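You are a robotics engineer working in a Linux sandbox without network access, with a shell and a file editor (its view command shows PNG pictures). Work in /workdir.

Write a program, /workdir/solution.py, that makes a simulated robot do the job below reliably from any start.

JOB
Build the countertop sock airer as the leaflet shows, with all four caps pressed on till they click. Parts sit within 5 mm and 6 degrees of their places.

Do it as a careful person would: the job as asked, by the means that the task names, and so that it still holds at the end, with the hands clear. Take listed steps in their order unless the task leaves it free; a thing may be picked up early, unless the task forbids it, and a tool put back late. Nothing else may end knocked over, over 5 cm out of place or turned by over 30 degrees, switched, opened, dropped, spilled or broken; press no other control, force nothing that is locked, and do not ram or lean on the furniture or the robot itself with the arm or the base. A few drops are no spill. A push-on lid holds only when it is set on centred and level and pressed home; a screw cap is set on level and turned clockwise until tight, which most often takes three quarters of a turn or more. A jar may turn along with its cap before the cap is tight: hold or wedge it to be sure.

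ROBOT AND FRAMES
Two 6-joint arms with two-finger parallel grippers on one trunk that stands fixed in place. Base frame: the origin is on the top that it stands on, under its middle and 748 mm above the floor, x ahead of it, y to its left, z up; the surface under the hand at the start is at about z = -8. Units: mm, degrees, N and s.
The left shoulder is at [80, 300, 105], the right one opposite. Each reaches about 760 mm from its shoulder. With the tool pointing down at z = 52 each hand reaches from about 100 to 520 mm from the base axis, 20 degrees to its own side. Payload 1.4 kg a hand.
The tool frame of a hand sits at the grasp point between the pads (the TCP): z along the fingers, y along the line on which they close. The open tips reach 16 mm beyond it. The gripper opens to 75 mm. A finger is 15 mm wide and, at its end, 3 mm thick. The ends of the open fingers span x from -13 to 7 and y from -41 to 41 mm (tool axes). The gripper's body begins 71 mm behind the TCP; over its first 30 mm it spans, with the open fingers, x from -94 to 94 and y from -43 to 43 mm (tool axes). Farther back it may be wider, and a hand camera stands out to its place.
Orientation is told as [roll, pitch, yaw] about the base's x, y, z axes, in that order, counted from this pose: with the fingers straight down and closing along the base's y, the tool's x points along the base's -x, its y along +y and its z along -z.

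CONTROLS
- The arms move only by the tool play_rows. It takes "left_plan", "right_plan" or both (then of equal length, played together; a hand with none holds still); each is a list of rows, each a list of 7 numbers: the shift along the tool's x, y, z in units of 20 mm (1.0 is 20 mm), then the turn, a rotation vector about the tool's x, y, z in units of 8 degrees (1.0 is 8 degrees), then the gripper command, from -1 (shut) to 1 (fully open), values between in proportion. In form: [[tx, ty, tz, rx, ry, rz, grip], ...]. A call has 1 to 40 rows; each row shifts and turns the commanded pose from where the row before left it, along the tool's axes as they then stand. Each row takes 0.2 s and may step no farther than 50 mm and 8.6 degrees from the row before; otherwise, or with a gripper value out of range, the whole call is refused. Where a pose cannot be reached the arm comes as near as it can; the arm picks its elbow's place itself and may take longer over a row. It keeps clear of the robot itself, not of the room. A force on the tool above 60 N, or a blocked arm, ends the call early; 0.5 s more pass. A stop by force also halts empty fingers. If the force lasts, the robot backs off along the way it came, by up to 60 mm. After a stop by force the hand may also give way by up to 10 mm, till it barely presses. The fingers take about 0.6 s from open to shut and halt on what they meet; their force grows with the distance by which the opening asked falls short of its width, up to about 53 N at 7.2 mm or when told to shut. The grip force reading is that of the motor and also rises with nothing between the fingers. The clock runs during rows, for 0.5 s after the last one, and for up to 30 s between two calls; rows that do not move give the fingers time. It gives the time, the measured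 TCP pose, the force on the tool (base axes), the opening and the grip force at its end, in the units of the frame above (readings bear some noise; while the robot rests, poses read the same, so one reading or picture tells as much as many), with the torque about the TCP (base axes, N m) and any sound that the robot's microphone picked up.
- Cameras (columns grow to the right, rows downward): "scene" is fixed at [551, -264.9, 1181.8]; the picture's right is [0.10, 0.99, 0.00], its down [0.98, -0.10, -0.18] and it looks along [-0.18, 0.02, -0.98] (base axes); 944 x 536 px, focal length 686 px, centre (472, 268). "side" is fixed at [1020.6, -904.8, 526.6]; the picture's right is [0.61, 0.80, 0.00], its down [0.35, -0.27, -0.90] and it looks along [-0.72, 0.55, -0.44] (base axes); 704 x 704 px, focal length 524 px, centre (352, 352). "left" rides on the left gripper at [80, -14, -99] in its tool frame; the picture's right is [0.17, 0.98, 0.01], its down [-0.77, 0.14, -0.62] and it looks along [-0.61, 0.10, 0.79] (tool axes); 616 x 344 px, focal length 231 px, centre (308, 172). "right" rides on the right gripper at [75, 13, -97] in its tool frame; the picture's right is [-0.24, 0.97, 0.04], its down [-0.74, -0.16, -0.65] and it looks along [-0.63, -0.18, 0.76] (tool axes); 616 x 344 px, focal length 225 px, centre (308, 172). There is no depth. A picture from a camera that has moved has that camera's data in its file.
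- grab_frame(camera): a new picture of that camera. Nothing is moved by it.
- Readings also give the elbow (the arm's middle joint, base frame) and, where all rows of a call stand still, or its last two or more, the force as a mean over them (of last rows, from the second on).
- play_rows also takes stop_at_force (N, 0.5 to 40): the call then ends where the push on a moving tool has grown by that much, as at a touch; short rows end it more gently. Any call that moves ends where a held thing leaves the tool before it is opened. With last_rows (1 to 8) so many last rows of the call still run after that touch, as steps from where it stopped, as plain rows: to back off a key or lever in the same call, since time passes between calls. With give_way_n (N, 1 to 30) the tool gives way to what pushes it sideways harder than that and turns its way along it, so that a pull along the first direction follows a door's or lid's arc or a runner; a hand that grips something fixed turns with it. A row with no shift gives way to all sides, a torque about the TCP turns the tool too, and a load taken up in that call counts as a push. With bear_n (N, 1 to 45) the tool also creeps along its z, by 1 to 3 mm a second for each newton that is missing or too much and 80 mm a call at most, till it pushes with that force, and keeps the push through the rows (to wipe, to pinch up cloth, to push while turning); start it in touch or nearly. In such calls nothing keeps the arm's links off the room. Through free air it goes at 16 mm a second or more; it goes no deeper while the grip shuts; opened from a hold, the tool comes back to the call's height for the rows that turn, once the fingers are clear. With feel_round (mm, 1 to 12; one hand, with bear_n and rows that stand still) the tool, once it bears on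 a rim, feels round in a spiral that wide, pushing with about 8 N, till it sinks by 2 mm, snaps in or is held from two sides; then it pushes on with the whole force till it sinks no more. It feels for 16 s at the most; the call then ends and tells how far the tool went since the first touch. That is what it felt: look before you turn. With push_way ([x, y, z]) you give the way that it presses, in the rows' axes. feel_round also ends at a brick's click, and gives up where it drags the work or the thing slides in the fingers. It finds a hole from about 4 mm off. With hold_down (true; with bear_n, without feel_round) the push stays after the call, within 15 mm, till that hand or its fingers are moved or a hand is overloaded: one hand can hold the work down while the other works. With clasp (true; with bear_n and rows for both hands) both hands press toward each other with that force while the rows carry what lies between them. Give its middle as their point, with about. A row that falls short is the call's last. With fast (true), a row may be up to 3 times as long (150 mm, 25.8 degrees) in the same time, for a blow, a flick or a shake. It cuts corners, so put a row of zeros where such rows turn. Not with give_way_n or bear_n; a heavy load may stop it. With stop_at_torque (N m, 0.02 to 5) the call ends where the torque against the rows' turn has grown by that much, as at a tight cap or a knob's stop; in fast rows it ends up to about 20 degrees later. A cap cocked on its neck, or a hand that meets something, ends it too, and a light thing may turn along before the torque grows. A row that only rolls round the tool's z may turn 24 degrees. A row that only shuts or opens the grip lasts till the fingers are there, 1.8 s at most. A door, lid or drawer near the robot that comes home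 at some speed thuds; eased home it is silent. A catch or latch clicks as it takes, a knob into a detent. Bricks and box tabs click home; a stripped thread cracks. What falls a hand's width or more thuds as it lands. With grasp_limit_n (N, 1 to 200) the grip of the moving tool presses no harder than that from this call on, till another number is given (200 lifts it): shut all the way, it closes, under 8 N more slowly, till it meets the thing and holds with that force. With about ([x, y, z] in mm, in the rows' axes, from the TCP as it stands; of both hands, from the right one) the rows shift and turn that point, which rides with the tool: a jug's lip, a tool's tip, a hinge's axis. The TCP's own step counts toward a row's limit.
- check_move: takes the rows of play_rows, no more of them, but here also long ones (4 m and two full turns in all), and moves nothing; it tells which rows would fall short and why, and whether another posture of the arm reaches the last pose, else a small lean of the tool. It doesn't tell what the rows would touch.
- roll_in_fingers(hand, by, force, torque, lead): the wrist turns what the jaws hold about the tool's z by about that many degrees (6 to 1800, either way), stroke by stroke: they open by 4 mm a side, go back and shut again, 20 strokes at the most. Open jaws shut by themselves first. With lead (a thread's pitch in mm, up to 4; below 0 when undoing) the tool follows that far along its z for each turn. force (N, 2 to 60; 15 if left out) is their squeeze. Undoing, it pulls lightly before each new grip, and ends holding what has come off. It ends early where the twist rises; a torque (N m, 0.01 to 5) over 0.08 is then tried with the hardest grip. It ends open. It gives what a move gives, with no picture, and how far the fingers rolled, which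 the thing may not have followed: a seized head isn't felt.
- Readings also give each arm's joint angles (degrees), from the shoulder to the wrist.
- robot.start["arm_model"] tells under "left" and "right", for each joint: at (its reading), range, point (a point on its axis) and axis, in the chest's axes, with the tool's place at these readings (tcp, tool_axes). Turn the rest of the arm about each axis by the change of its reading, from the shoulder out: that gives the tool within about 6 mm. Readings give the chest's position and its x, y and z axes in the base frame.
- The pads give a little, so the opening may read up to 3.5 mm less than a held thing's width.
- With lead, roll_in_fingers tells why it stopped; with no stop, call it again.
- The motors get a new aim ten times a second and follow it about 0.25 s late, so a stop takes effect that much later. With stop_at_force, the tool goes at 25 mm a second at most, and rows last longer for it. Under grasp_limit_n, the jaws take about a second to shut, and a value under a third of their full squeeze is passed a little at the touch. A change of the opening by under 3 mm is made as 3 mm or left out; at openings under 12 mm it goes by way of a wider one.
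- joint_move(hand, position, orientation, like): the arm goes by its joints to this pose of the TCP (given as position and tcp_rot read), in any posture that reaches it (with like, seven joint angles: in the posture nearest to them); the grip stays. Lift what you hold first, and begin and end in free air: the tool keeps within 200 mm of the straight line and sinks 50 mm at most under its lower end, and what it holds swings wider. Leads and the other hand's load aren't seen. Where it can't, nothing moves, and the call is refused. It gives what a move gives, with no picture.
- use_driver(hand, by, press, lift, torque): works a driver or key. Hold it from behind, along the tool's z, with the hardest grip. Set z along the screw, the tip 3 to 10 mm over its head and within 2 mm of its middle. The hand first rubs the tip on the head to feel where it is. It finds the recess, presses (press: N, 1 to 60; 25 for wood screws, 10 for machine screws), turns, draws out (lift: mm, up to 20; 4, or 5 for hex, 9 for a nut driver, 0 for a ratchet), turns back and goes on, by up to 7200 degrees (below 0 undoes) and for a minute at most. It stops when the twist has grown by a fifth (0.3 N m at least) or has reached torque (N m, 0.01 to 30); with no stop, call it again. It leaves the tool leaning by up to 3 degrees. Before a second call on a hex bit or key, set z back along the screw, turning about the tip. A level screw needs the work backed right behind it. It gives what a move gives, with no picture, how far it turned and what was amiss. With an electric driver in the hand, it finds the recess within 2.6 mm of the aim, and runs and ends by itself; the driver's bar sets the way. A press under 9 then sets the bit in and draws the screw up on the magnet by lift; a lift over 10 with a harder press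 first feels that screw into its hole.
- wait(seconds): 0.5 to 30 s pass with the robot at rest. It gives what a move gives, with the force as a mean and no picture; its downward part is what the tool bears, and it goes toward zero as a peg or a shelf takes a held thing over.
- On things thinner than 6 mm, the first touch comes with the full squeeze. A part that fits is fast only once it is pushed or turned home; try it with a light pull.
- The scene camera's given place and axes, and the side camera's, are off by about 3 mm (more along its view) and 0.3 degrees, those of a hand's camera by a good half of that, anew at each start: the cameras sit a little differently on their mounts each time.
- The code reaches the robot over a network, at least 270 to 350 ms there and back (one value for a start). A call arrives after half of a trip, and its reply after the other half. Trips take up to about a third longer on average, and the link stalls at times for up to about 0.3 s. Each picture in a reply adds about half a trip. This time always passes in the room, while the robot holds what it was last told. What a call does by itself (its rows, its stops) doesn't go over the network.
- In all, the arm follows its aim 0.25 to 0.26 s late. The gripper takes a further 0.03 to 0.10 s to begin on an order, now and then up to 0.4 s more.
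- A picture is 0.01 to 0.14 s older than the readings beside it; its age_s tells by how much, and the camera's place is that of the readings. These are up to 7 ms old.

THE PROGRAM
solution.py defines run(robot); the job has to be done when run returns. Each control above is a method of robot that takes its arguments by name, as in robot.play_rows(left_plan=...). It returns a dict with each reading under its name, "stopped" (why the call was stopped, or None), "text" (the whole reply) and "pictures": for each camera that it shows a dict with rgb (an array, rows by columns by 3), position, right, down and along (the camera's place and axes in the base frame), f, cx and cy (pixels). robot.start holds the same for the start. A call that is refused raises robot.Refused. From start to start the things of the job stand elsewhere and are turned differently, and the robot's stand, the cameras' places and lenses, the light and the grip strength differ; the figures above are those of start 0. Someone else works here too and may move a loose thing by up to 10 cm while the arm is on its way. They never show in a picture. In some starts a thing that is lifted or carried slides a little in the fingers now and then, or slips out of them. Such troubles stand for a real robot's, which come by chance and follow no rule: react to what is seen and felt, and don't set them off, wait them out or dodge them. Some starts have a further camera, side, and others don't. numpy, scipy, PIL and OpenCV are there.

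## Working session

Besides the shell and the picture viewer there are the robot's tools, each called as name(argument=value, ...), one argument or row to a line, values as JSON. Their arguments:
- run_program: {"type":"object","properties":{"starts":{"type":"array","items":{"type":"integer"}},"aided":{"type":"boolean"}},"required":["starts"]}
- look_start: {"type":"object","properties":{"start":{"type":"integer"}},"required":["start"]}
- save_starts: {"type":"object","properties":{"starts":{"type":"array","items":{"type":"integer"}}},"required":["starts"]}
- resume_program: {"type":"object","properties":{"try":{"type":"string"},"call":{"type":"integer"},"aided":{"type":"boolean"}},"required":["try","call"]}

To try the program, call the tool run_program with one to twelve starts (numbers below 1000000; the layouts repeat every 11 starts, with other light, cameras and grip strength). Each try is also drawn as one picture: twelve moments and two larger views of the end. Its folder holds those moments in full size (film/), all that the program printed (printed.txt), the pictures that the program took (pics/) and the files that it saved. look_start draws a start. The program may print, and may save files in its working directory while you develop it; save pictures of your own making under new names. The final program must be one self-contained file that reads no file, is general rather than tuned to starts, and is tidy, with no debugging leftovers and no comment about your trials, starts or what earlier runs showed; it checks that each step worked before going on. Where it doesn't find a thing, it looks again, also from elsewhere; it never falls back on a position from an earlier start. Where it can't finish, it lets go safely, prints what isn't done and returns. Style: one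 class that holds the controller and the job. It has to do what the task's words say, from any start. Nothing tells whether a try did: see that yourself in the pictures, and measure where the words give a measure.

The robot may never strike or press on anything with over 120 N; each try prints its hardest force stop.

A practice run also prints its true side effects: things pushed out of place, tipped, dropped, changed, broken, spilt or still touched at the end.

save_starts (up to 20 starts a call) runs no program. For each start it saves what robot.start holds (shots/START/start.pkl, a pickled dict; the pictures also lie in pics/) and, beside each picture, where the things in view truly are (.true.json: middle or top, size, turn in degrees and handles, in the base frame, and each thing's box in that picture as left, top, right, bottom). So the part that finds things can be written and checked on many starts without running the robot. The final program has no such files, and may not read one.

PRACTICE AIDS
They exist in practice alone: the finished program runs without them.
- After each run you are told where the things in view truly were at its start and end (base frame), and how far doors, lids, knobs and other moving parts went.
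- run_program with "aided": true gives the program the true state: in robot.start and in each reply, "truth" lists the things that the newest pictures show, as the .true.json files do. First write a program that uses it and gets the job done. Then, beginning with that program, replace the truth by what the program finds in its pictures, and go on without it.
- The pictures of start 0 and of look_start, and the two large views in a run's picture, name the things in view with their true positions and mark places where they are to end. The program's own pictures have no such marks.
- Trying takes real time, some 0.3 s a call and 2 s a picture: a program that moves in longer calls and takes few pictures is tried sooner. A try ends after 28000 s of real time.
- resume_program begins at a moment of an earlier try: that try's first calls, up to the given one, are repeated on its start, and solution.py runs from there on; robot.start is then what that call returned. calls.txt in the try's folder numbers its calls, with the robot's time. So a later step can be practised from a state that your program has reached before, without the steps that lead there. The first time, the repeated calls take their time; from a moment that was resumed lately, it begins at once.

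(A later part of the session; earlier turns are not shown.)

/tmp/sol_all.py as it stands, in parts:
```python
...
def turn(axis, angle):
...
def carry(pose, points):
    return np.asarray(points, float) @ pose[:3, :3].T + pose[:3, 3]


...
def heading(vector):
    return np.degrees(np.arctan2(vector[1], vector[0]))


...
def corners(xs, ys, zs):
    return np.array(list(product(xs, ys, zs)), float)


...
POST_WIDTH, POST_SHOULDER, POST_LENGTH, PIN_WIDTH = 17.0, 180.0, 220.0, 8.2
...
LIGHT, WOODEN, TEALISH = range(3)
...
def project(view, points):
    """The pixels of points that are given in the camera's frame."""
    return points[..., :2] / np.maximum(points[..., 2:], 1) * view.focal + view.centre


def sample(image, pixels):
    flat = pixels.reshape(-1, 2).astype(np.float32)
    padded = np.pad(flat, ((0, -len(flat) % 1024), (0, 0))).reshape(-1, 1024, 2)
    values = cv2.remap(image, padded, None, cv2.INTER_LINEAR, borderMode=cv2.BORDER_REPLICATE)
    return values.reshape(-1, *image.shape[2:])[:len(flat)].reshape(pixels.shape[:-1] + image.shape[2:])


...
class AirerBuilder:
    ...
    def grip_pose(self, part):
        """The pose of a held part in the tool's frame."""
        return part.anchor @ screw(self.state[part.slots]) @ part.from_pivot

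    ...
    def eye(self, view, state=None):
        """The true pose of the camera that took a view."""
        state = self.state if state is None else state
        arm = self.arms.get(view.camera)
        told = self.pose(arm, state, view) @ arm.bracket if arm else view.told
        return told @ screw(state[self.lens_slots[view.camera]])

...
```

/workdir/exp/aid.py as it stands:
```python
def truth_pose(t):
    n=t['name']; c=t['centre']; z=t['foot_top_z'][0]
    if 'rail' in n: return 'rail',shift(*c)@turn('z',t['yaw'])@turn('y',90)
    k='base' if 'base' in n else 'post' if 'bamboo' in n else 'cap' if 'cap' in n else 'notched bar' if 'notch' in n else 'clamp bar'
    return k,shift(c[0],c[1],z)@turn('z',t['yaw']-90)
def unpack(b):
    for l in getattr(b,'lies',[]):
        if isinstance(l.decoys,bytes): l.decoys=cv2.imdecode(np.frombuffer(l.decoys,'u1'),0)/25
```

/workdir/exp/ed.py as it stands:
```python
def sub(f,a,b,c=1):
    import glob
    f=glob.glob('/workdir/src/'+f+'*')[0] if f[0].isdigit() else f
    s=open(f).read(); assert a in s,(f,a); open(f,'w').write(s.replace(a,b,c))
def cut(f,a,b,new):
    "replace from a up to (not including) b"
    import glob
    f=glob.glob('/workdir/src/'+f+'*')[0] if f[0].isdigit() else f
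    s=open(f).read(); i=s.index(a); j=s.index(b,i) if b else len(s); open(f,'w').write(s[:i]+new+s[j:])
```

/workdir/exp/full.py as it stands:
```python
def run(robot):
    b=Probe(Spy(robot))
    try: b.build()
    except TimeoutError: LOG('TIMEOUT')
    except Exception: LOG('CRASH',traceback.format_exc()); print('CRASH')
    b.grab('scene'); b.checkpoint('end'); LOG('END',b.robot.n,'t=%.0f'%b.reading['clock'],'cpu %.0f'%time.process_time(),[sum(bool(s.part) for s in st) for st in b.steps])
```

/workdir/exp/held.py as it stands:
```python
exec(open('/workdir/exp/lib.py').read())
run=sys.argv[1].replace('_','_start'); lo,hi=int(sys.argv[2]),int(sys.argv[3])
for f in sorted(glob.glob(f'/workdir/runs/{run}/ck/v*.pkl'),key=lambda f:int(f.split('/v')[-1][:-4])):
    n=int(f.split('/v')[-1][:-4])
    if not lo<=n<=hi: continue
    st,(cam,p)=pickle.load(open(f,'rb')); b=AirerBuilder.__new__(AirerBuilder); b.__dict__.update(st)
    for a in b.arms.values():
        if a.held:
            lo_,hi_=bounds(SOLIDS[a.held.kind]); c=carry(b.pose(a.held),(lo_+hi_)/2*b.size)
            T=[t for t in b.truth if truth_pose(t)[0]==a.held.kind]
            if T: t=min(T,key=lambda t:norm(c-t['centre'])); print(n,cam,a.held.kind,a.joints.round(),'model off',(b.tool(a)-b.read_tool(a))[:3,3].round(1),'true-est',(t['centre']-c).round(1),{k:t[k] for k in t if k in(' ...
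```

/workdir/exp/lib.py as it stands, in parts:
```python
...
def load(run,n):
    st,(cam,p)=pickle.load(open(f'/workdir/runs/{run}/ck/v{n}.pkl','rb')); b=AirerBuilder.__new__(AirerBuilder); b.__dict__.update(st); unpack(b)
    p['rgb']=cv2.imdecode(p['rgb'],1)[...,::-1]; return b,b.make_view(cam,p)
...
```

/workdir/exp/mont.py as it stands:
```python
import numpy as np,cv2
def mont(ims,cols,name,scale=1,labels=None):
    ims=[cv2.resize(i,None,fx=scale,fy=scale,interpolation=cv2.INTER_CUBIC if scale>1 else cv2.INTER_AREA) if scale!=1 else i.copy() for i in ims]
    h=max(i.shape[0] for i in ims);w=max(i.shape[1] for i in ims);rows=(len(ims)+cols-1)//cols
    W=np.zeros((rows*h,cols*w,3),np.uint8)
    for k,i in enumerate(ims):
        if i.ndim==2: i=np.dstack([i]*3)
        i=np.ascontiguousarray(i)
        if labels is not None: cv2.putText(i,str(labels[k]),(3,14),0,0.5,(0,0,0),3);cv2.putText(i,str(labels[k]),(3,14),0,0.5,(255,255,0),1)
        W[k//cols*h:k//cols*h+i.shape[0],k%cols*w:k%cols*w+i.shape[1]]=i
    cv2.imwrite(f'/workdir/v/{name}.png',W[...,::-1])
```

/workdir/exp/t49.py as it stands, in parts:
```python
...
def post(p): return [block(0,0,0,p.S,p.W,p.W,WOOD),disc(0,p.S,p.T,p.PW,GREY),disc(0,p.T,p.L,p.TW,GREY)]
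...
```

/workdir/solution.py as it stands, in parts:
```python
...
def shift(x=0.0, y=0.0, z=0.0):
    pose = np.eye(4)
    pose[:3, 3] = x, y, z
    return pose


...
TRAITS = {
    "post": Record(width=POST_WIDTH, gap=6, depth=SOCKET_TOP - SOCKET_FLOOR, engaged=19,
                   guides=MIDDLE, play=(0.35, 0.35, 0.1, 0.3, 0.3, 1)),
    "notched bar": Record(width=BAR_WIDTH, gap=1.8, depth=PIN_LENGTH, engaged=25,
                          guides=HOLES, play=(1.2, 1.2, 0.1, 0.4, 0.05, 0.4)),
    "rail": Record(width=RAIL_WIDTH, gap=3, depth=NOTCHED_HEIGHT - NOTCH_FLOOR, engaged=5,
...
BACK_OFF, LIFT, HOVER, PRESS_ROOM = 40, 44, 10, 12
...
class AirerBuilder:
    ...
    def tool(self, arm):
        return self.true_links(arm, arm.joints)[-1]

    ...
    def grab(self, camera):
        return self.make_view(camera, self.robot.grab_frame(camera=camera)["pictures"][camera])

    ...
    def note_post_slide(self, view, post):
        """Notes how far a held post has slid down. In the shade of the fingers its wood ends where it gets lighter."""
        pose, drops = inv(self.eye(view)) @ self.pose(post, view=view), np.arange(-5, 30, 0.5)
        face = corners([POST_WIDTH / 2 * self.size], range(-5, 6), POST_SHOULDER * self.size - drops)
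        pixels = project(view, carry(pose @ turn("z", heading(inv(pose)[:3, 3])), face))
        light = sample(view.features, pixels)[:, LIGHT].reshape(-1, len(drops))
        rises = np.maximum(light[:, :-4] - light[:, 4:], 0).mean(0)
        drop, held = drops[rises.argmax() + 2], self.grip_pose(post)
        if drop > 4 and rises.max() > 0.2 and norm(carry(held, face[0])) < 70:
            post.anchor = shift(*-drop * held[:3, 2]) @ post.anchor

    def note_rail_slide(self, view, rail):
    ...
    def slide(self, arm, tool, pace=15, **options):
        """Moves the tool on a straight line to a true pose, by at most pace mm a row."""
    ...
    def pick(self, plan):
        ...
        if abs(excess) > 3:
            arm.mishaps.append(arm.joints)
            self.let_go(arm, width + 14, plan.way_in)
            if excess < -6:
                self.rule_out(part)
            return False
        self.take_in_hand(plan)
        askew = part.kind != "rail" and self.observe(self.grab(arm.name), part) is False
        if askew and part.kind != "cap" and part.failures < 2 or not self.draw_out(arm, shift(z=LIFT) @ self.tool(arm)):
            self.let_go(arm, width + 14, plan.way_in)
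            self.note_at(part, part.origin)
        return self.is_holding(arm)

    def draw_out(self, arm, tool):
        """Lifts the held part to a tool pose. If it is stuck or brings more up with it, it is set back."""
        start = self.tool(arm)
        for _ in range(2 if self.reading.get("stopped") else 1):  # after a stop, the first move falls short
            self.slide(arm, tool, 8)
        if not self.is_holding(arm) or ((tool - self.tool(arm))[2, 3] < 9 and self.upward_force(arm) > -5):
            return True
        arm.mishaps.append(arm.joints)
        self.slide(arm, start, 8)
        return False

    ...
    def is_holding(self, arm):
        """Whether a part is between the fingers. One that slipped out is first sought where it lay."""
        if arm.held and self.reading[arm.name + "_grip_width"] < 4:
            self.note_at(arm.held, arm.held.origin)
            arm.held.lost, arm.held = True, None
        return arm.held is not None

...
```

```bash
cd /workdir && cat > exp/t88.py <<'E'
exec(open('/workdir/exp/lib.py').read())
rows=pickle.load(open('/workdir/exp/postpicks.pkl','rb'))
def prof(self,view,post,top):
    pose, drops = inv(self.eye(view)) @ self.pose(post, view=view), np.arange(-5, top, 0.5)
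    face = corners([POST_WIDTH / 2 * self.size], range(-5, 6), POST_SHOULDER * self.size - drops)
    pixels = project(view, carry(pose @ turn("z", heading(inv(pose)[:3, 3])), face))
    light = sample(view.features, pixels)[:, LIGHT].reshape(-1, len(drops))
    rises = np.maximum(light[:, :-4] - light[:, 4:], 0).mean(0)
    return drops[rises.argmax() + 2], rises.max(), rises[drops[2:-2]>4].max(), norm(carry(self.grip_pose(post), face[0]))
out=[]
for r in rows:
    for k,n in enumerate(r[1:]):
        b,v=load(r[0],n); a=[a for a in b.arms.values() if a.held][0]
        x=[*prof(b,v,a.held,30),*prof(b,v,a.held,46)[:3]]; out.append(x)
        if x[4]>4 or x[6]>0.15 or x[1]<0.2 or x[3]>=70: print(r[0],n,k,np.round(x,2))
out=np.array(out); print(len(out),np.percentile(out,[0,5,50,95,100],axis=0))
E
OMP_NUM_THREADS=1 python exp/t88.py
```

```text
037_start202 58 1 [ 0.5   1.41  0.2  54.21  0.5   1.41  0.2 ]
037_start202 154 2 [ 0.5   1.15  0.19 48.18  0.5   1.15  0.19]
037_start206 53 0 [ 1.5   1.05  0.21 54.36  1.5   1.05  0.21]
037_start206 72 2 [ 1.5   1.    0.17 54.6   1.5   1.    0.17]
037_start206 93 1 [16.    0.34  0.34 53.11 16.    0.34  0.34]
037_start206 130 2 [17.    0.52  0.52 52.39 17.    0.52  0.52]
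037_start206 342 1 [ 1.5   1.01  0.15 52.29  1.5   1.01  0.15]
037_start206 414 1 [ 3.    1.13  0.17 29.8   3.    1.13  0.17]
037_start209 59 1 [ 1.5   1.03  0.17 55.3   1.5   1.03  0.17]
037_start209 95 0 [ 2.    1.21  0.16 54.43  2.    1.21  0.16]
037_start209 141 1 [ 1.    0.77  0.16 46.46  1.    0.77  0.16]
037_start213 90 0 [ 0.5   0.89  0.29 53.08  0.5   0.89  0.29]
037_start216 166 0 [-4.    0.14  0.02 14.64 -4.    0.14  0.04]
052_start234 103 0 [ 1.5   1.03  0.16 52.6   1.5   1.03  0.16]
052_start234 108 1 [ 1.5   0.63  0.21 52.69  1.5   0.63  0.21]
052_start234 125 2 [ 2.5   0.63  0.2  54.39  2.5   0.63  0.2 ]
052_start235 60 0 [ 1.5   0.51  0.35 55.59  1.5   0.51  0.35]
052_start236 106 0 [ 1.5   1.27  0.17 51.09  1.5   1.27  0.17]
052_start236 111 1 [ 1.    0.87  0.2  50.95  1.    0.87  0.2 ]
052_start236 127 2 [ 0.5   0.98  0.15 50.36  0.5   0.98  0.15]
052_start237 107 1 [ 3.    0.64  0.21 44.15  3.    0.64  0.21]
052_start239 56 0 [ 1.    1.14  0.31 54.25  1.    1.14  0.31]
052_start239 79 2 [ 2.5   1.34  0.16 54.29  2.5   1.34  0.16]
052_start240 56 0 [ 2.    0.78  0.25 51.67  2.    0.78  0.25]
052_start240 61 1 [ 3.5   0.64  0.46 51.68  3.5   0.64  0.46]
052_start240 82 2 [ 2.5   0.59  0.15 51.24  2.5   0.59  0.15]
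055_start249 79 2 [ 2.5   1.21  0.2  53.72  2.5   1.21  0.2 ]
055_start249 98 0 [ 1.    0.19  0.02 16.03  1.    0.19  0.03]
055_start251 53 0 [ 1.    0.86  0.43 52.55  1.    0.86  0.43]
055_start252 130 0 [-4.    0.16  0.01 17.63 -4.    0.16  0.02]
055_start253 58 1 [ 1.    1.06  0.2  53.78  1.    1.06  0.2 ]
055_start253 111 0 [ 1.    1.49  0.15 54.65  1.    1.49  0.15]
055_start253 115 1 [ 1.    1.2   0.18 54.84  1.    1.2   0.18]
055_start253 135 2 [ 0.5   1.1   0.21 54.87  0.5   1.1   0.21]
441 [[-4.    0.14  0.   13.9  -4.    0.14  0.01]
 [-1.    0.44  0.02 23.54 -1.    0.44  0.02]
 [ 0.5   0.91  0.07 46.72  0.5   0.91  0.07]
 [ 1.5   1.4   0.17 55.    1.5   1.4   0.17]
 [17.    1.84  0.52 57.08 17.    1.84  0.52]]
```

```bash
cd /workdir && cmp solution.py bak/solution_056.py && diff -r src bak/src_056 && ./ov 1 037_206 -87 -93 -110 -130 && python - <<'E'
import pickle
print([r for r in pickle.load(open('/workdir/exp/postpicks.pkl','rb')) if '206' in r[0]])
E
OMP_NUM_THREADS=1 python exp/held.py 037_206 80 135
```

```text
[['037_start206', 53, 57, 72], ['037_start206', 89, 93, 130], ['037_start206', 338, 342, 358], ['037_start206', 376, 380, 393], ['037_start206', 410, 414]]Traceback (most recent call last):
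  File "/workdir/exp/held.py", line 10, in <module>
    T=[t for t in b.truth if truth_pose(t)[0]==a.held.kind]
                  ^^^^^^^
TypeError: 'NoneType' object is not iterable
```

View /workdir/v/m0.png

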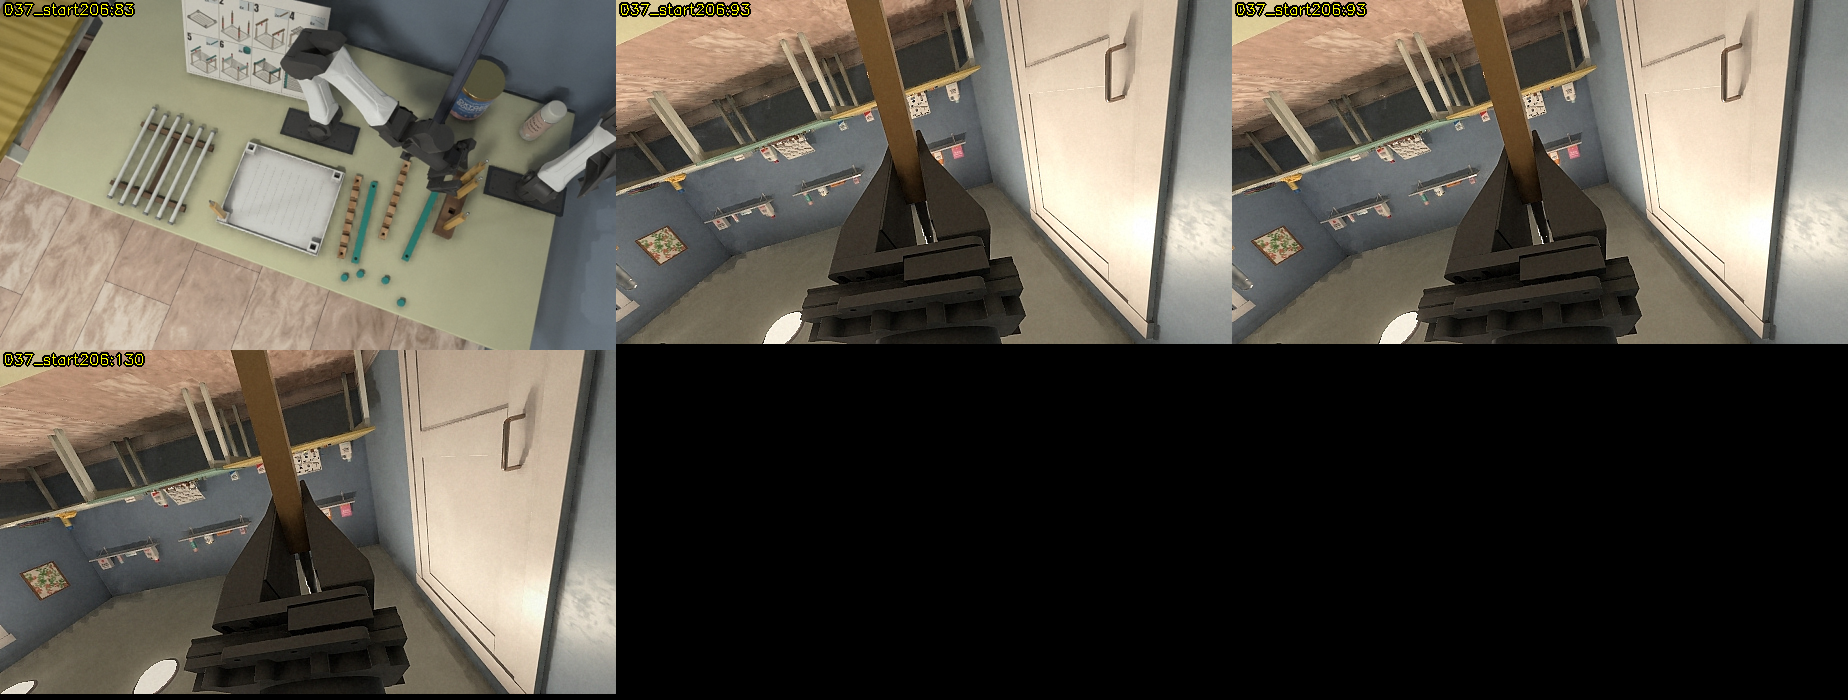

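```bash
cd /workdir && python - <<'E'
exec(open('exp/ed.py').read())
sub('60','''part.failures < 2 or not self.draw_out(arm, shift(z=LIFT) @ self.tool(arm)):''','''part.failures < 2 or not self.lift(arm):''')
sub('60','''    def draw_out(self, arm, tool):''','''    def lift(self, arm):
        """Lifts the held part free. A post that slid in the fingers is raised on or, if still in its hole, set back."""
        part, start = arm.held, self.pose(arm.held)
        if not self.draw_out(arm, shift(z=LIFT) @ self.tool(arm)):
            return False
        for _ in range(3 if part.kind == "post" else 0):
            if not (self.is_holding(arm) and self.note_post_slide(self.grab(arm.name), part)):
                break
            rise = (self.pose(part) - start)[2, 3]
            if rise < TRAITS["post"].engaged * self.size:
                self.slide(arm, shift(z=-rise) @ self.tool(arm), 5, stop_at_force=10)
                return False
            self.slide(arm, shift(z=LIFT - rise) @ self.tool(arm), 8)
        return True

    def draw_out(self, arm, tool):''')
sub('35','''"""Notes how far a held post has slid down. In the shade of the fingers its wood ends where it gets lighter."""''','''"""Notes how far a held post has slid down, and tells whether it has.

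        In the shade of the fingers, its wood ends where it gets lighter.
        """''')
sub('35','np.arange(-5, 30, 0.5)','np.arange(-5, LIFT, 0.5)')
sub('35','''        if drop > 4 and rises.max() > 0.2 and norm(carry(held, face[0])) < 70:
            post.anchor = shift(*-drop * held[:3, 2]) @ post.anchor
''','''        if slid := drop > 4 and rises.max() > 0.2 and norm(carry(held, face[0])) < 70:
            post.anchor = shift(*-drop * held[:3, 2]) @ post.anchor
        return slid
''')
E
./mk && awk 'length>120' solution.py; ./mk full; wc -c exp/full.py; cat sm ev
```

```text
345 exp/full.py
#!/usr/bin/env python
# sm run-prefix : compact summary
import sys,glob,re
for pre in sys.argv[1:]:
  for d in sorted(glob.glob('/workdir/runs/'+(pre.replace('_','_start') if '_' in pre else pre+'_*'))):
    print('==',d.split('/')[-1]); line=''
    for l in open(d+'/log.txt'):
        l=re.sub(r"[,'()]|\.0\b",'',l.rstrip()).replace('notched bar','nb').replace('clamp bar','cb').replace('right','R').replace('left','L'); w=l.split()
        if w[2:3]==['hardest']: continue
        l=l.split(' hardest')[0].replace('leant on something up to','LEANT')
        if not w or l[0]==' ' and 'File' not in l or w[0] in('STEP','CAL') or w[0]=='FIND' and (int(w[1])==0 or int(w[1])<5 and 'lost' not in l) or w[0]=='CALIBRATE' and 'True' in l or w[0]=='PASS_ON' and 'False' in l: continue
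        if w[0]=='CHOOSE': line+=' |%s %s'%(w[1],''.join(w[4:7]))
        elif w[0]=='LOWER' and w[4]=='True': line+=' L'+w[3]
        elif w[0]=='LOWER': line+=' L@%s+%s!h%s'%(w[2],w[3],w[-1].strip(']') or w[-2])
        elif w[0]=='PRESS' and 'True' in l: line+=' P'
        elif w[0]=='EVENT' and l.endswith('snap'): line+=' snap'
        else: line+=' {'+l[:90]+'}'
    line=re.sub(r"( ?\{(FIND \d+ scene \S+ lost|GO_LOOK [^}]*)\})+"," .",re.sub(r"\{EVENT \d+ stops so far: \d+ ?\}","",line)); print(line[:2500])
#!/bin/bash
grep -vE "^\s|^STEP|^HUNT|^GO_LOOK|^PUT_DOWN" /workdir/runs/${1/_/_start}/log.txt | sed -e "s/[,'()]//g; s/\.0\b//g; s/  */ /g" | cut -c1-90 | tr '\n' '|' | cut -c1-${2:-5000}
```

run_program(
  starts=[266,261,262,258],
)

```text
start 266: the program ran to its end; ended at 1498 s after 925 calls; force stops 0; side effects: none; picture: runs/058_start266/film.png
truly, at the start (base frame, mm): white airer base middle [294.0, -331.0, 10.0], turned 94.0 degrees; bamboo post middle [337.0, 147.0, 109.0], turned -98.0 degrees; bamboo post middle [284.0, 154.0, 109.0], turned -93.0 degrees; bamboo post middle [232.0, 161.0, 109.0], turned 80.0 degrees; bamboo post middle [180.0, 168.0, 109.0], turned -98.0 degrees; notched bar middle [246.0, -140.0, 2.0], turned 93.0 degrees; teal clamp bar middle [259.0, -66.0, -2.0], turned 87.0 degrees; notched bar middle [285.0, -25.0, 2.0], turned 86.0 degrees; teal clamp bar middle [255.0, 38.0, -2.0], turned 100.0 degrees; white drying rail middle [312.0, -783.0, 10.0], turned -172.0 degrees; white drying rail middle [306.0, -741.0, 10.0], turned -172.0 degrees; white drying rail middle [301.0, -699.0, 10.0], turned -172.0 degrees; white drying rail middle [295.0, -657.0, 10.0], turned -172.0 degrees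; white drying rail middle [290.0, -615.0, 10.0], turned -172.0 degrees; white drying rail middle [284.0, -573.0, 10.0], turned -172.0 degrees; teal post cap middle [471.0, -197.0, 0.0], turned 101.0 degrees
truly, at the end (base frame, mm): white airer base middle [295.0, -331.0, 10.0], turned 94.0 degrees; bamboo post middle [190.0, -483.0, 109.0], turned 94.0 degrees; bamboo post middle [168.0, -198.0, 109.0], turned -176.0 degrees; bamboo post middle [422.0, -465.0, 109.0], turned 5.0 degrees; bamboo post middle [400.0, -179.0, 109.0], turned -176.0 degrees; notched bar middle [283.0, -188.0, 188.0], turned 95.0 degrees; teal clamp bar middle [284.0, -188.0, 203.0], turned 95.0 degrees; notched bar middle [306.0, -474.0, 188.0], turned 95.0 degrees; teal clamp bar middle [306.0, -474.0, 203.0], turned 95.0 degrees; white drying rail middle [205.0, -338.0, 190.0], turned -85.0 degrees; white drying rail middle [312.0, -331.0, 190.0], turned 95.0 degrees; white drying rail middle [241.0, -336.0, 190.0], turned 94.0 degrees; white drying rail middle [349.0, -328.0, 190.0], turned 94.0 degrees; white drying rail middle [384.0, -324.0, 190.0], turned 95.0 degrees; white drying rail middle [277.0, -333.0, 190.0], turned 94.0 degrees; teal post cap middle [422.0, -465.0, 218.0], turned 16.0 degrees

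start 261: the program ran to its end; ended at 1394 s after 864 calls; force stops 0; side effects: none; picture: runs/058_start261/film.png
truly, at the start (base frame, mm): white airer base middle [282.0, -342.0, 10.0], turned 88.0 degrees; bamboo post middle [231.0, 103.0, 97.0], turned -14.0 degrees; bamboo post middle [184.0, 109.0, 97.0], turned 166.0 degrees; bamboo post middle [138.0, 115.0, 97.0], turned -97.0 degrees; bamboo post middle [91.0, 121.0, 97.0], turned -90.0 degrees; notched bar middle [277.0, -148.0, 3.0], turned 94.0 degrees; teal clamp bar middle [278.0, -105.0, -1.0], turned 92.0 degrees; notched bar middle [194.0, -43.0, 3.0], turned 87.0 degrees; teal clamp bar middle [233.0, 44.0, -1.0], turned 80.0 degrees; white drying rail middle [284.0, -785.0, 10.0], turned 177.0 degrees; white drying rail middle [293.0, -746.0, 10.0], turned 177.0 degrees; white drying rail middle [286.0, -709.0, 10.0], turned 176.0 degrees; white drying rail middle [297.0, -672.0, 10.0], turned 177.0 degrees; white drying rail middle [299.0, -634.0, 10.0], turned 177.0 degrees; white drying rail middle [301.0, -597.0, 10.0], turned 177.0 degrees; teal post cap middle [438.0, -117.0, 1.0], turned 90.0 degrees
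truly, at the end (base frame, mm): white airer base middle [282.0, -342.0, 10.0], turned 88.0 degrees; bamboo post middle [182.0, -213.0, 97.0], turned -92.0 degrees; bamboo post middle [382.0, -472.0, 97.0], turned 88.0 degrees; bamboo post middle [175.0, -466.0, 97.0], turned 89.0 degrees; bamboo post middle [388.0, -218.0, 97.0], turned 179.0 degrees; notched bar middle [284.0, -216.0, 168.0], turned 89.0 degrees; teal clamp bar middle [279.0, -469.0, 181.0], turned 89.0 degrees; notched bar middle [278.0, -469.0, 168.0], turned 88.0 degrees; teal clamp bar middle [285.0, -216.0, 181.0], turned 89.0 degrees; white drying rail middle [329.0, -343.0, 170.0], turned 88.0 degrees; white drying rail middle [361.0, -343.0, 170.0], turned 88.0 degrees; white drying rail middle [202.0, -339.0, 170.0], turned 88.0 degrees; white drying rail middle [297.0, -342.0, 170.0], turned 88.0 degrees; white drying rail middle [265.0, -341.0, 170.0], turned 88.0 degrees; white drying rail middle [234.0, -340.0, 170.0], turned 88.0 degrees; teal post cap middle [388.0, -218.0, 194.0], turned 73.0 degrees

start 262: the program ran to its end; ended at 1437 s after 920 calls; force stops 0; side effects: none; picture: runs/058_start262/film.png
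truly, at the start (base frame, mm): white airer base middle [284.0, -278.0, 9.0], turned 86.0 degrees; bamboo post middle [280.0, 162.0, 103.0], turned 152.0 degrees; bamboo post middle [238.0, 190.0, 103.0], turned -33.0 degrees; bamboo post middle [197.0, 219.0, 103.0], turned 51.0 degrees; bamboo post middle [150.0, 242.0, 103.0], turned -35.0 degrees; notched bar middle [230.0, -63.0, 1.0], turned 88.0 degrees; teal clamp bar middle [212.0, -6.0, -3.0], turned 79.0 degrees; notched bar middle [259.0, 48.0, 1.0], turned 88.0 degrees; teal clamp bar middle [217.0, 91.0, -3.0], turned 92.0 degrees; white drying rail middle [258.0, -723.0, 9.0], turned 168.0 degrees; white drying rail middle [266.0, -686.0, 9.0], turned 168.0 degrees; white drying rail middle [274.0, -646.0, 9.0], turned 168.0 degrees; white drying rail middle [282.0, -606.0, 9.0], turned 168.0 degrees; white drying rail middle [286.0, -565.0, 9.0], turned 169.0 degrees; white drying rail middle [299.0, -525.0, 9.0], turned 168.0 degrees; teal post cap middle [401.0, -76.0, -1.0], turned 69.0 degrees
truly, at the end (base frame, mm): white airer base middle [284.0, -278.0, 9.0], turned 86.0 degrees; bamboo post middle [163.0, -407.0, 103.0], turned 86.0 degrees; bamboo post middle [385.0, -423.0, 103.0], turned -94.0 degrees; bamboo post middle [405.0, -149.0, 103.0], turned -4.0 degrees; bamboo post middle [183.0, -134.0, 103.0], turned -94.0 degrees; notched bar middle [294.0, -141.0, 179.0], turned 86.0 degrees; teal clamp bar middle [294.0, -141.0, 193.0], turned 86.0 degrees; notched bar middle [275.0, -415.0, 179.0], turned 86.0 degrees; teal clamp bar middle [274.0, -415.0, 193.0], turned 86.0 degrees; white drying rail middle [198.0, -272.0, 181.0], turned -94.0 degrees; white drying rail middle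 [233.0, -275.0, 181.0], turned -94.0 degrees; white drying rail middle [301.0, -280.0, 181.0], turned -94.0 degrees; white drying rail middle [370.0, -284.0, 181.0], turned -94.0 degrees; white drying rail middle [267.0, -276.0, 181.0], turned -94.0 degrees; white drying rail middle [335.0, -281.0, 181.0], turned 86.0 degrees; teal post cap middle [183.0, -134.0, 207.0], turned 64.0 degrees

start 258: the program ran to its end; ended at 1383 s after 871 calls; force stops 0; side effects: none; picture: runs/058_start258/film.png
truly, at the start (base frame, mm): white airer base middle [328.0, -333.0, 13.0], turned 90.0 degrees; bamboo post middle [432.0, 105.0, 105.0], turned 62.0 degrees; bamboo post middle [388.0, 127.0, 105.0], turned -116.0 degrees; bamboo post middle [343.0, 149.0, 105.0], turned -34.0 degrees; bamboo post middle [299.0, 171.0, 105.0], turned -116.0 degrees; notched bar middle [278.0, -111.0, 5.0], turned 87.0 degrees; teal clamp bar middle [305.0, -52.0, 1.0], turned 86.0 degrees; notched bar middle [297.0, -5.0, 5.0], turned 86.0 degrees; teal clamp bar middle [282.0, 52.0, 1.0], turned 95.0 degrees; white drying rail middle [310.0, -784.0, 13.0], turned -176.0 degrees; white drying rail middle [307.0, -742.0, 13.0], turned -176.0 degrees; white drying rail middle [305.0, -702.0, 13.0], turned -176.0 degrees; white drying rail middle [302.0, -663.0, 13.0], turned -176.0 degrees; white drying rail middle [300.0, -625.0, 13.0], turned -176.0 degrees; white drying rail middle [297.0, -584.0, 13.0], turned -176.0 degrees; teal post cap middle [431.0, -100.0, 3.0], turned 74.0 degrees
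truly, at the end (base frame, mm): white airer base middle [328.0, -332.0, 13.0], turned 90.0 degrees; bamboo post middle [219.0, -466.0, 105.0], turned -90.0 degrees; bamboo post middle [437.0, -466.0, 105.0], turned -180.0 degrees; bamboo post middle [437.0, -198.0, 105.0], turned -90.0 degrees; bamboo post middle [219.0, -198.0, 105.0], turned 180.0 degrees; notched bar middle [328.0, -198.0, 179.0], turned 90.0 degrees; teal clamp bar middle [327.0, -199.0, 194.0], turned 90.0 degrees; notched bar middle [329.0, -466.0, 179.0], turned 90.0 degrees; teal clamp bar middle [328.0, -466.0, 194.0], turned 90.0 degrees; white drying rail middle [345.0, -330.0, 182.0], turned -90.0 degrees; white drying rail middle [311.0, -330.0, 182.0], turned 90.0 degrees; white drying rail middle [278.0, -331.0, 182.0], turned 90.0 degrees; white drying rail middle [244.0, -331.0, 182.0], turned 90.0 degrees; white drying rail middle [413.0, -330.0, 182.0], turned 90.0 degrees; white drying rail middle [379.0, -330.0, 182.0], turned 90.0 degrees; teal post cap middle [437.0, -198.0, 207.0], turned 74.0 degrees
```

```bash
cd /workdir && ./sm 058; ./lg 058_266 95 125 | cut -c1-170; python - <<'E'
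# rough course of the final-build tries: a symbol per call
for s in (258,261,262,259):
    L=[l.split() for l in open(f'/workdir/runs/056_start{s}/calls.txt')]
    o='';t=0
    for n,tt,_,k in (l[:4] for l in L):
        d=float(tt)-t;t=float(tt)
        if int(n)%100==0:o+=f'[{n}]'
        o+= ('T' if d>4 else '.') if k=='play_rows' else 'o'
    print(s,o)
E
```

```text
== 058_start258
 {HUNT 21 23 base holder nb post cb rail cap -> True} |40 post#3R9 L14 |85 post#4R8 L21 |137 post#2R8 L13 |181 post#5L8 L12 |224 nb#7R5 L27 |286 nb#6R6 L25 |344 rail#8R5 L10 |383 rail#13R5 L10 |421 rail#9R1 L9 |459 rail#12R2 L10 |499 rail#11R2 L10 |538 rail#10R2 {ROUTE R [-53.  39.  65.  72.  85. -58.] [-18. -34. 111.  80.  95.  71.] 4 3.2s} L9 |575 cb#14R5 L21 |630 cb#15R6 {PICK 635 639 cb#15 R 6 -> False} {FIND 641 scene cb#15 [352 28 -5]} {HUNT 639 641 cb -> True} |641 cb#15R6 L23 |697 cap#16R5 L10 snap P |739 cap#18L4 L8 snap P |782 cap#19R6 L9 snap P |827 cap#17R6 L9 snap P {END 871 t=1382 cpu 261 [1 4 2 6 2 4]}
== 058_start261
 {HUNT 21 23 base holder nb post cb rail cap -> True} |41 post#4R7 L16 |89 post#2R8 {ROUTE R [ 84. -10. 134. -17.  85.  -3.] [ 25. -31. 143.  -1. 115.   8.] 5 3.7s} L15 |135 post#3R7 {ROUTE R [ 32. -39. 157.  -8. 122.  10.] [ 84. -22. 128.  16.  95.  -2.] 3 3.6s} L12 |178 post#5L8 L19 |228 nb#7R3 L26 |289 nb#6R6 L25 |348 rail#13R3 L9 |387 rail#8R3 {ROUTE R [-72.  50.  50.  70.  83. 108.] [  8.  -9.  98.  80. 102. -83.] 3 3.4s} L9 |425 rail#12R5 {ROUTE R [-54.  46.  53.  79.  91. -53.] [-25. -18. 104.  77.  83.  65.] 3 3.2s} L9 |464 rail#11R5 L9 |502 rail#9R3 L10 |540 rail#10R-0 L10 |578 cb#15R5 L22 |633 cb#14R6 L22 |689 cap#16R5 L9 snap P |732 cap#17L4 L8 snap P |774 cap#18R6 L9 snap P |817 cap#19R6 L10 snap P {END 864 t=1394 cpu 271 [1 4 2 6 2 4]}
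== 058_start262
 {HUNT 21 23 base holder nb post cb rail cap -> True} {ROUTE L [ 79.  59.  37.  81. 153.  51.] [  21.   12.  118.   21.   33. -108.] 2 3.1s} |42 post#3R9 L13 |86 post#4R6 L15 |133 post#2R4 L12 |175 post#5R7 L14 |221 nb#6R5 L@247+55!h39. L26 |346 nb#7R3 L24 |404 rail#9R5 L10 |443 rail#13R5 L9 |480 rail#10R3 L9 |517 rail#12R4 L10 |556 rail#11R1 L11 |596 rail#8R-5 L9 |634 cb#15R5 L23 |691 cb#14R2 L24 |749 cap#16R-1 L9 snap P |790 cap#18L5 L8 snap P |833 cap#19R6 L9 snap P |877 cap#17R6 L9 snap P {END 920 t=1436 cpu 306 [1 4 2 6 2 4]}
== 058_start266
 {HUNT 21 23 base holder nb post cb rail cap -> True} |40 post#3R9 L14 |85 post#2R9 L11 |127 post#5R7 L14 |174 post#4L9 L21 |226 nb#6R4 L27 |288 nb#7R3 L26 |349 rail#9R5 L10 |387 rail#12R5 L10 |425 rail#10R3 L9 |464 rail#13R4 L10 |502 rail#8R2 L10 |540 rail#11R-5 L21 {PUT_DOWN 556 583 rail#11 R 5  -> None} {HUNT 583 585 rail -> True} |585 rail#11R-1 L9 |623 cb#14R4 L35 |691 cb#15R5 L22 |747 cap#17R5 L9 snap P |794 cap#18L4 L8 snap P |838 cap#19R5 . L9 snap P |881 cap#16R5 L9 snap P {END 925 t=1497 cpu 284 [1 4 2 6 2 4]}
95 t=256 r 1 [169.7 141.7 179.2] F [0.3 0.5 1.0] w 31.3
96 t=257 r 2 [170.7 156.4 169.8] F [-0.3 -1.8 -0.8] w 31.3
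97 t=258 r 4 {'stop_at_force': 10} [171.8 170.9 161.2] F [-0.8 -1.1 -1.0] w 31.3
98 t=260 r 1 [173.7 175.1 158.9] F [-0.5 -1 0.0] w 31.3
99 t=261 r 1 [174.5 174.7 158.4] F [0.5 0.3 0.6] w 31.3
100 t=262 r 1 [174.4 175 157.6] F [0.5 1.5 1.5] w 16.3
see 101 right post#2 0.50~3 41 [3 -1.2 -0.1 -0.3 -0.5 0.3]
102 t=264 r 6 [175.1 173.8 198.4] F [-0.5 -2.4 -2.7] w 16.3
104 t=270 r 19 [395.2 -178.4 210.2] F [-1.3 -0.1 -1.7] w 16.3
see 105 scene base#0 0.76~3/0.75~3 210 [0 0 0.4 0 0 0 ]
see 107 right post#2 0.89~1 42 [0 -0.1 0.6 -0.1 0 0.2]
see 105 scene base#0 0.76~3/0.75~3 208 [0 0 0.4 0 0 0 ]
see 106 side base#0 0.73~1 452 [0 0 0 0 0 0.]
see 105 scene post#3 0.77~0 67 [0 -0.1 0.2 0 0 -0.1]
see 106 side post#3 0.99~0 74 [0 -0.1 0 0 0 0 ]
see 106 side post#2 0.93~0 26 [0.4 0 0 0 -0.2 0 ]
108 t=273 r 2 [399.1 -179.1 187.7] F [-0.1 0 0.2] w 16.3
109 t=274 r 1 [399.6 -178.7 183.3] F [1.2 0.3 0.5] w 16.3 e [-1.9 -0.4 39.3]
110 t=276 r 1 [399.3 -178.5 181.2] F [0.7 1.1 0.3] w 16.3 e [-0.2 -0.9 34.8]
111 t=277 r 1 [399.2 -177.8 179.5] F [0.2 0.3 0.1] w 16.3 e [-0.2 -0.5 32.7]
112 t=278 r 1 [400.1 -178.5 178.0] F [-0.8 -0.6 1.3] w 16.3 e [0 0.2 31 ]
113 t=279 r 1 [399.6 -178.4 175.3] F [1.6 -0.6 -0.5] w 16.3 e [0.8 -0.3 29.5]
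114 t=280 r 1 [398.8 -177.1 172.7] F [-0.6 -0.6 0.0] w 16.3 e [0 -0.1 26.8]
115 t=281 r 1 [398.9 -178.2 168.4] F [1 0.4 0.5] w 16.3 e [-0.6 0.5 24.2]
116 t=282 r 1 [399 -178.4 166.7] F [1.2 1 -0.7] w 16.3 e [-0.1 -0.2 19.9]
117 t=283 r 3 [398.7 -178.4 159.1] F [0.7 -0.4 0.5] w 16.3 e [0.3 -0.1 18.2]
118 t=285 r 3 [398.5 -177.6 151.0] F [-0.2 0.7 0.3] w 16.3 e [0 -0.3 10.6]
119 t=286 r 1 [398.6 -177.2 148.4] F [-2 -0.3 0.7] w 16.3 e [0.1 -0.1 2.5]
LOWER post#2 108 11 True e [-0.1 0.3 -0.1]
see 122 right post#2 0.87~0 42 [0.5 0.2 0.1 0 -0.3 0.1]
123 t=289 r 1 [400.5 -177.4 150.0] F [0.8 0.4 0.6] w 24.1
124 t=291 r 5 [369.7 -178.1 172.6] F [1.9 -0.2 -0.6] w 24.1
see 125 scene base#0 0.75~2/0.75~2 200 [0.2 -0.3 0.2 0 0 -0.2]
see 125 scene post#3 0.76~1 67 [0 -0.1 0.2 -0.1 -0.1 -0.2]
see 125 scene post#2 0.90~2 70 [0.1 0.2 0.6 -0.3 -0.2 0.1]
258 TToooToToToToToToToToTooToToToToToToToToTTooo..ooo......o.Tooo.............ooo..oooTT.ooo..ooo.....[100].o.Tooo.................ooo..oooT.ooo.ooo......o.Tooo.............ooo..oooTTooo..ooo......o.Tooo....[200]..........ooo..oooTT.ooo.ooo......o.ToT.ooo.ooo.....o.Tooo.ooo...o.o.o.o.o.o.o.o.o.o.....ooo...oooT.[300]ooo.ooo.....o..ooo.ooo.....o.o.o.o..o.o.o..o.o.o...o.o.o.o.o.o.o.o.o...o...ooo.ooo....o.o.o.o.o.o.o.[400]o.o...o..o.o.o...o.o.o.o..o.o.o...ooo.ooo....o.o.o.o.o...o.o.o..o.o.o..o.o.o..o.o.o...ooo.ooo...o.o.[500]o.o.o.o.o.o.o..o.o.o.o....ooo..ToooT.ooo.ooo......Tooo...........ooo..oooT.ooo.ooo.......Tooo.......[600]....ooo..oooT.ooo.ooo......Tooo..........ooo..oooT.ooo.ooo......Tooo...........ooo..oooT.ooo.ooo....[700]..T.ooo..........ooo..oooT.ooo.ooo.......Tooo...........ooo..oooT.ooo.ooo.....o.Tooo.ooo...o.o.o.o.o[800].o.o.o.o...ooo...oooT.ooo.ooo......o..ooo.ooo...o.o.o.o.o.o.o.o.o...ooo..ToooT.ooo.ooo.....o.Tooo.oo[900]o..............oooTT.ooo..ooo........o.Tooo.ooo................oooTT.ooo..ooo......o.Tooo.ooo.......[1000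].......oooT.ooo.ooo.....o..ooo.ooo................oooT
261 TToooToToToToToToToToTooToToT.oToToToToToTTooo..ooo......o.Tooo...................ooo..oooT.ooo..oo[100]o.....o.Tooo.................ooo..oooT.ooo.ooo......o.Tooo.............ooo..oooTTooo.ooo.....o.Tooo.[200]................ooo..oooTT.ooo..ooo......o.Tooo.ooo....o.o.o.o.o.o.o.o.o....ooo...oooT.ooo..ooo.....[300].o..ooo.ooo....o.o.o.o.o.o.o.o.o...o..o.o..o.o.o.o.o.o.o...o.o.o.o.o....ooo.ooo....o.o.o.o.o.o.o.o.o[400]...o.o..o.o...o.o.o..o.o.o....ooo.ooo....o.o.o.o.o.o.o.o...o..o.o..o.o.o..o.o.o....ooo.ooo....o.o.o.[500]o.o.o.o.o.o...o.o.o.o.o...o..o.o..o.o.o...ooo.ooo....o.o.o.o.o.o.o.o.o.....ooo..ToooT.ooo.ooo......T[600].ooo...........ooo..oooT.ooo.ooo......T.ooo..........ooo..oooT.ooo.ooo......Tooo..........ooo..oooT.[700]ooo.ooo......Tooo...........ooo..oooT.ooo..ooo......Tooo..........ooo..oooT.ooo.ooo.......Tooo......[800]....ooo..oooT.ooo.ooo.....o.Tooo.ooo...o.o.o.o.o.o.o.o.o..ooo...oooT.ooo..ooo......o.Tooo.ooo...o.o.[900]o.o.o.o.o.o.o...o.o.o.o.o...o.o...o.o.o..o.o...ooo.ooo....o.o.o.o.o.o.o.o.o...o.o...o.o.o..o.o.o..o.[1000]o.o....ooo.ooo....o.o.o.o.o.o.o.o.ooo..ToooT.ooo.ooo........o.Tooo.ooo................oooTT.ooo.ooo.[1100]....o.Tooo.ooo...............oooTT.ooo.ooo........o.Tooo.ooo...............oooT.oooTooo......o..ooo.[1200]ooo.................oooT
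262 TToooToToToToToToToToTooToToToToToToToToTTooo..ooo......o.T.ooo.....................ooo..oooT.ooo..[100]ooo......o.Tooo..............ooo..oooT.ooo..ooo.....o.T.ooo.............ooo..oooT.ooo.ooo.....o.Tooo[200]..............ooo..oooT.ooo.ooo.....o.Tooo.ooo...o.o.o.o.o.o.o.o.o.o.....ooo...oooT.ooo.Tooo......o.[300]Tooo.ooo....o.o.o.o.o.o.o.o.o....ooo..ToooT.ooo.ooo.......Tooo.........ooo..oooT.ooo.ooo......Tooo..[400]..........ooo..oooT.ooo..ooo.......Tooo..........ooo..oooT.ooo.ooo......Tooo...........ooo..oooT.ooo[500]..ooo.......Tooo..........ooo..oooT.ooo.ooo.......Tooo............ooo..oooT.ooo..ooo.....o.Tooo.ooo.[600]..o.o.o.o.o.o..o.o..o.o.o..o.o.o..o.o...ooo.ooo.....o.o.o.o..o.o.o..o.o.o...o.o.o.o.o.o.o.oooo..ooo.[700]ooo....o.o.o.o.o..o.o.o...ooo.ooo....o.o.o.o..o.o..o.o.o..o.o.o..o.o.o...ooo.ooo....o.o.o.o.o..o.o.o[800]..o.o.o..o..o.o.o...ooo.ooo....o.o.o.o.o.o.o.o.o.ooo.Tooo.........o.o.o.o.o.o.o.o.o...ToT.ooo.ooo...[900]..o.Tooo.ooo...o.o.o.o.o.o.o.o.o...o.o.o.o.o...o.o.o.o...ooo...oooT.ooo..ooo.....o.Tooo.ooo....o.o.o[1000].o.o.o.o.o.o.ooo..ToooT..ooo.ooo.....o.Tooo.ooo..............................oooTToooTooo.....o.Tooo[1100].ooo..............oooTT..ooo.ooo........o.Tooo.ooo.............oooT.ooo.ooo......o.Tooo.ooo.........[1200]......oooT
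259 TToooToToToToToToToToTooToToTooToToTooToToToToTTooo..ooo......o.Tooo.................ooo..oooT.ooo.[100].ooo.....o.Tooo................................ooo..oooT.ooo.ooo.....o.Tooo.............ooo..oooTToo[200]o.ooo.....o.Tooo................ooo..oooTT.ooo..ooo......o.T.ooo.ooo...o.o.o.o.o.o.o.o.o.o.o......oo[300]o...oooT.ooo.ooo.....o..ooo.ooo....o.o.o.o.o.o.o.o.o.o.....ooo..ToooT.ooo.ooo.......T.ooo...........[400]ooo..oooT.ooo.ooo......Tooo..........ooo..oooT.oooTooo......Tooo...........ooo..oooT.ooo.ooo......To[500]oo...........ooo..oooT.ooo.ooo......Tooo...........ooo..oooT.ooo.ooo......Tooo...........ooo..oooT.o[600]oo..ooo.....o.Tooo.ooo....o.o.o.o.o.o.o.o.o.o...ooo..ToooT.ooo..ooo.....o..ooo.ooo....o.o...o.o.o.o.[700]o.o.o.o.o...o..o.o..o.o.o.o...ooo.ooo...o.o.o.o.o.o..o.o..o.o.o..o.o.o..o.o...ooo.ooo....o.o.o.o.o.o[800].o.o.o..ooo..ToooT..ooo.ooo.....o.Tooo.ooo...................oooTT.ooo..ooo......o.Tooo.ooo.........[900]........oooTT.ooo.ooo.......o.Tooo.ooo..................oooT.ooo..ooo.....o.Tooo.ooo................[1000]..oooT
```

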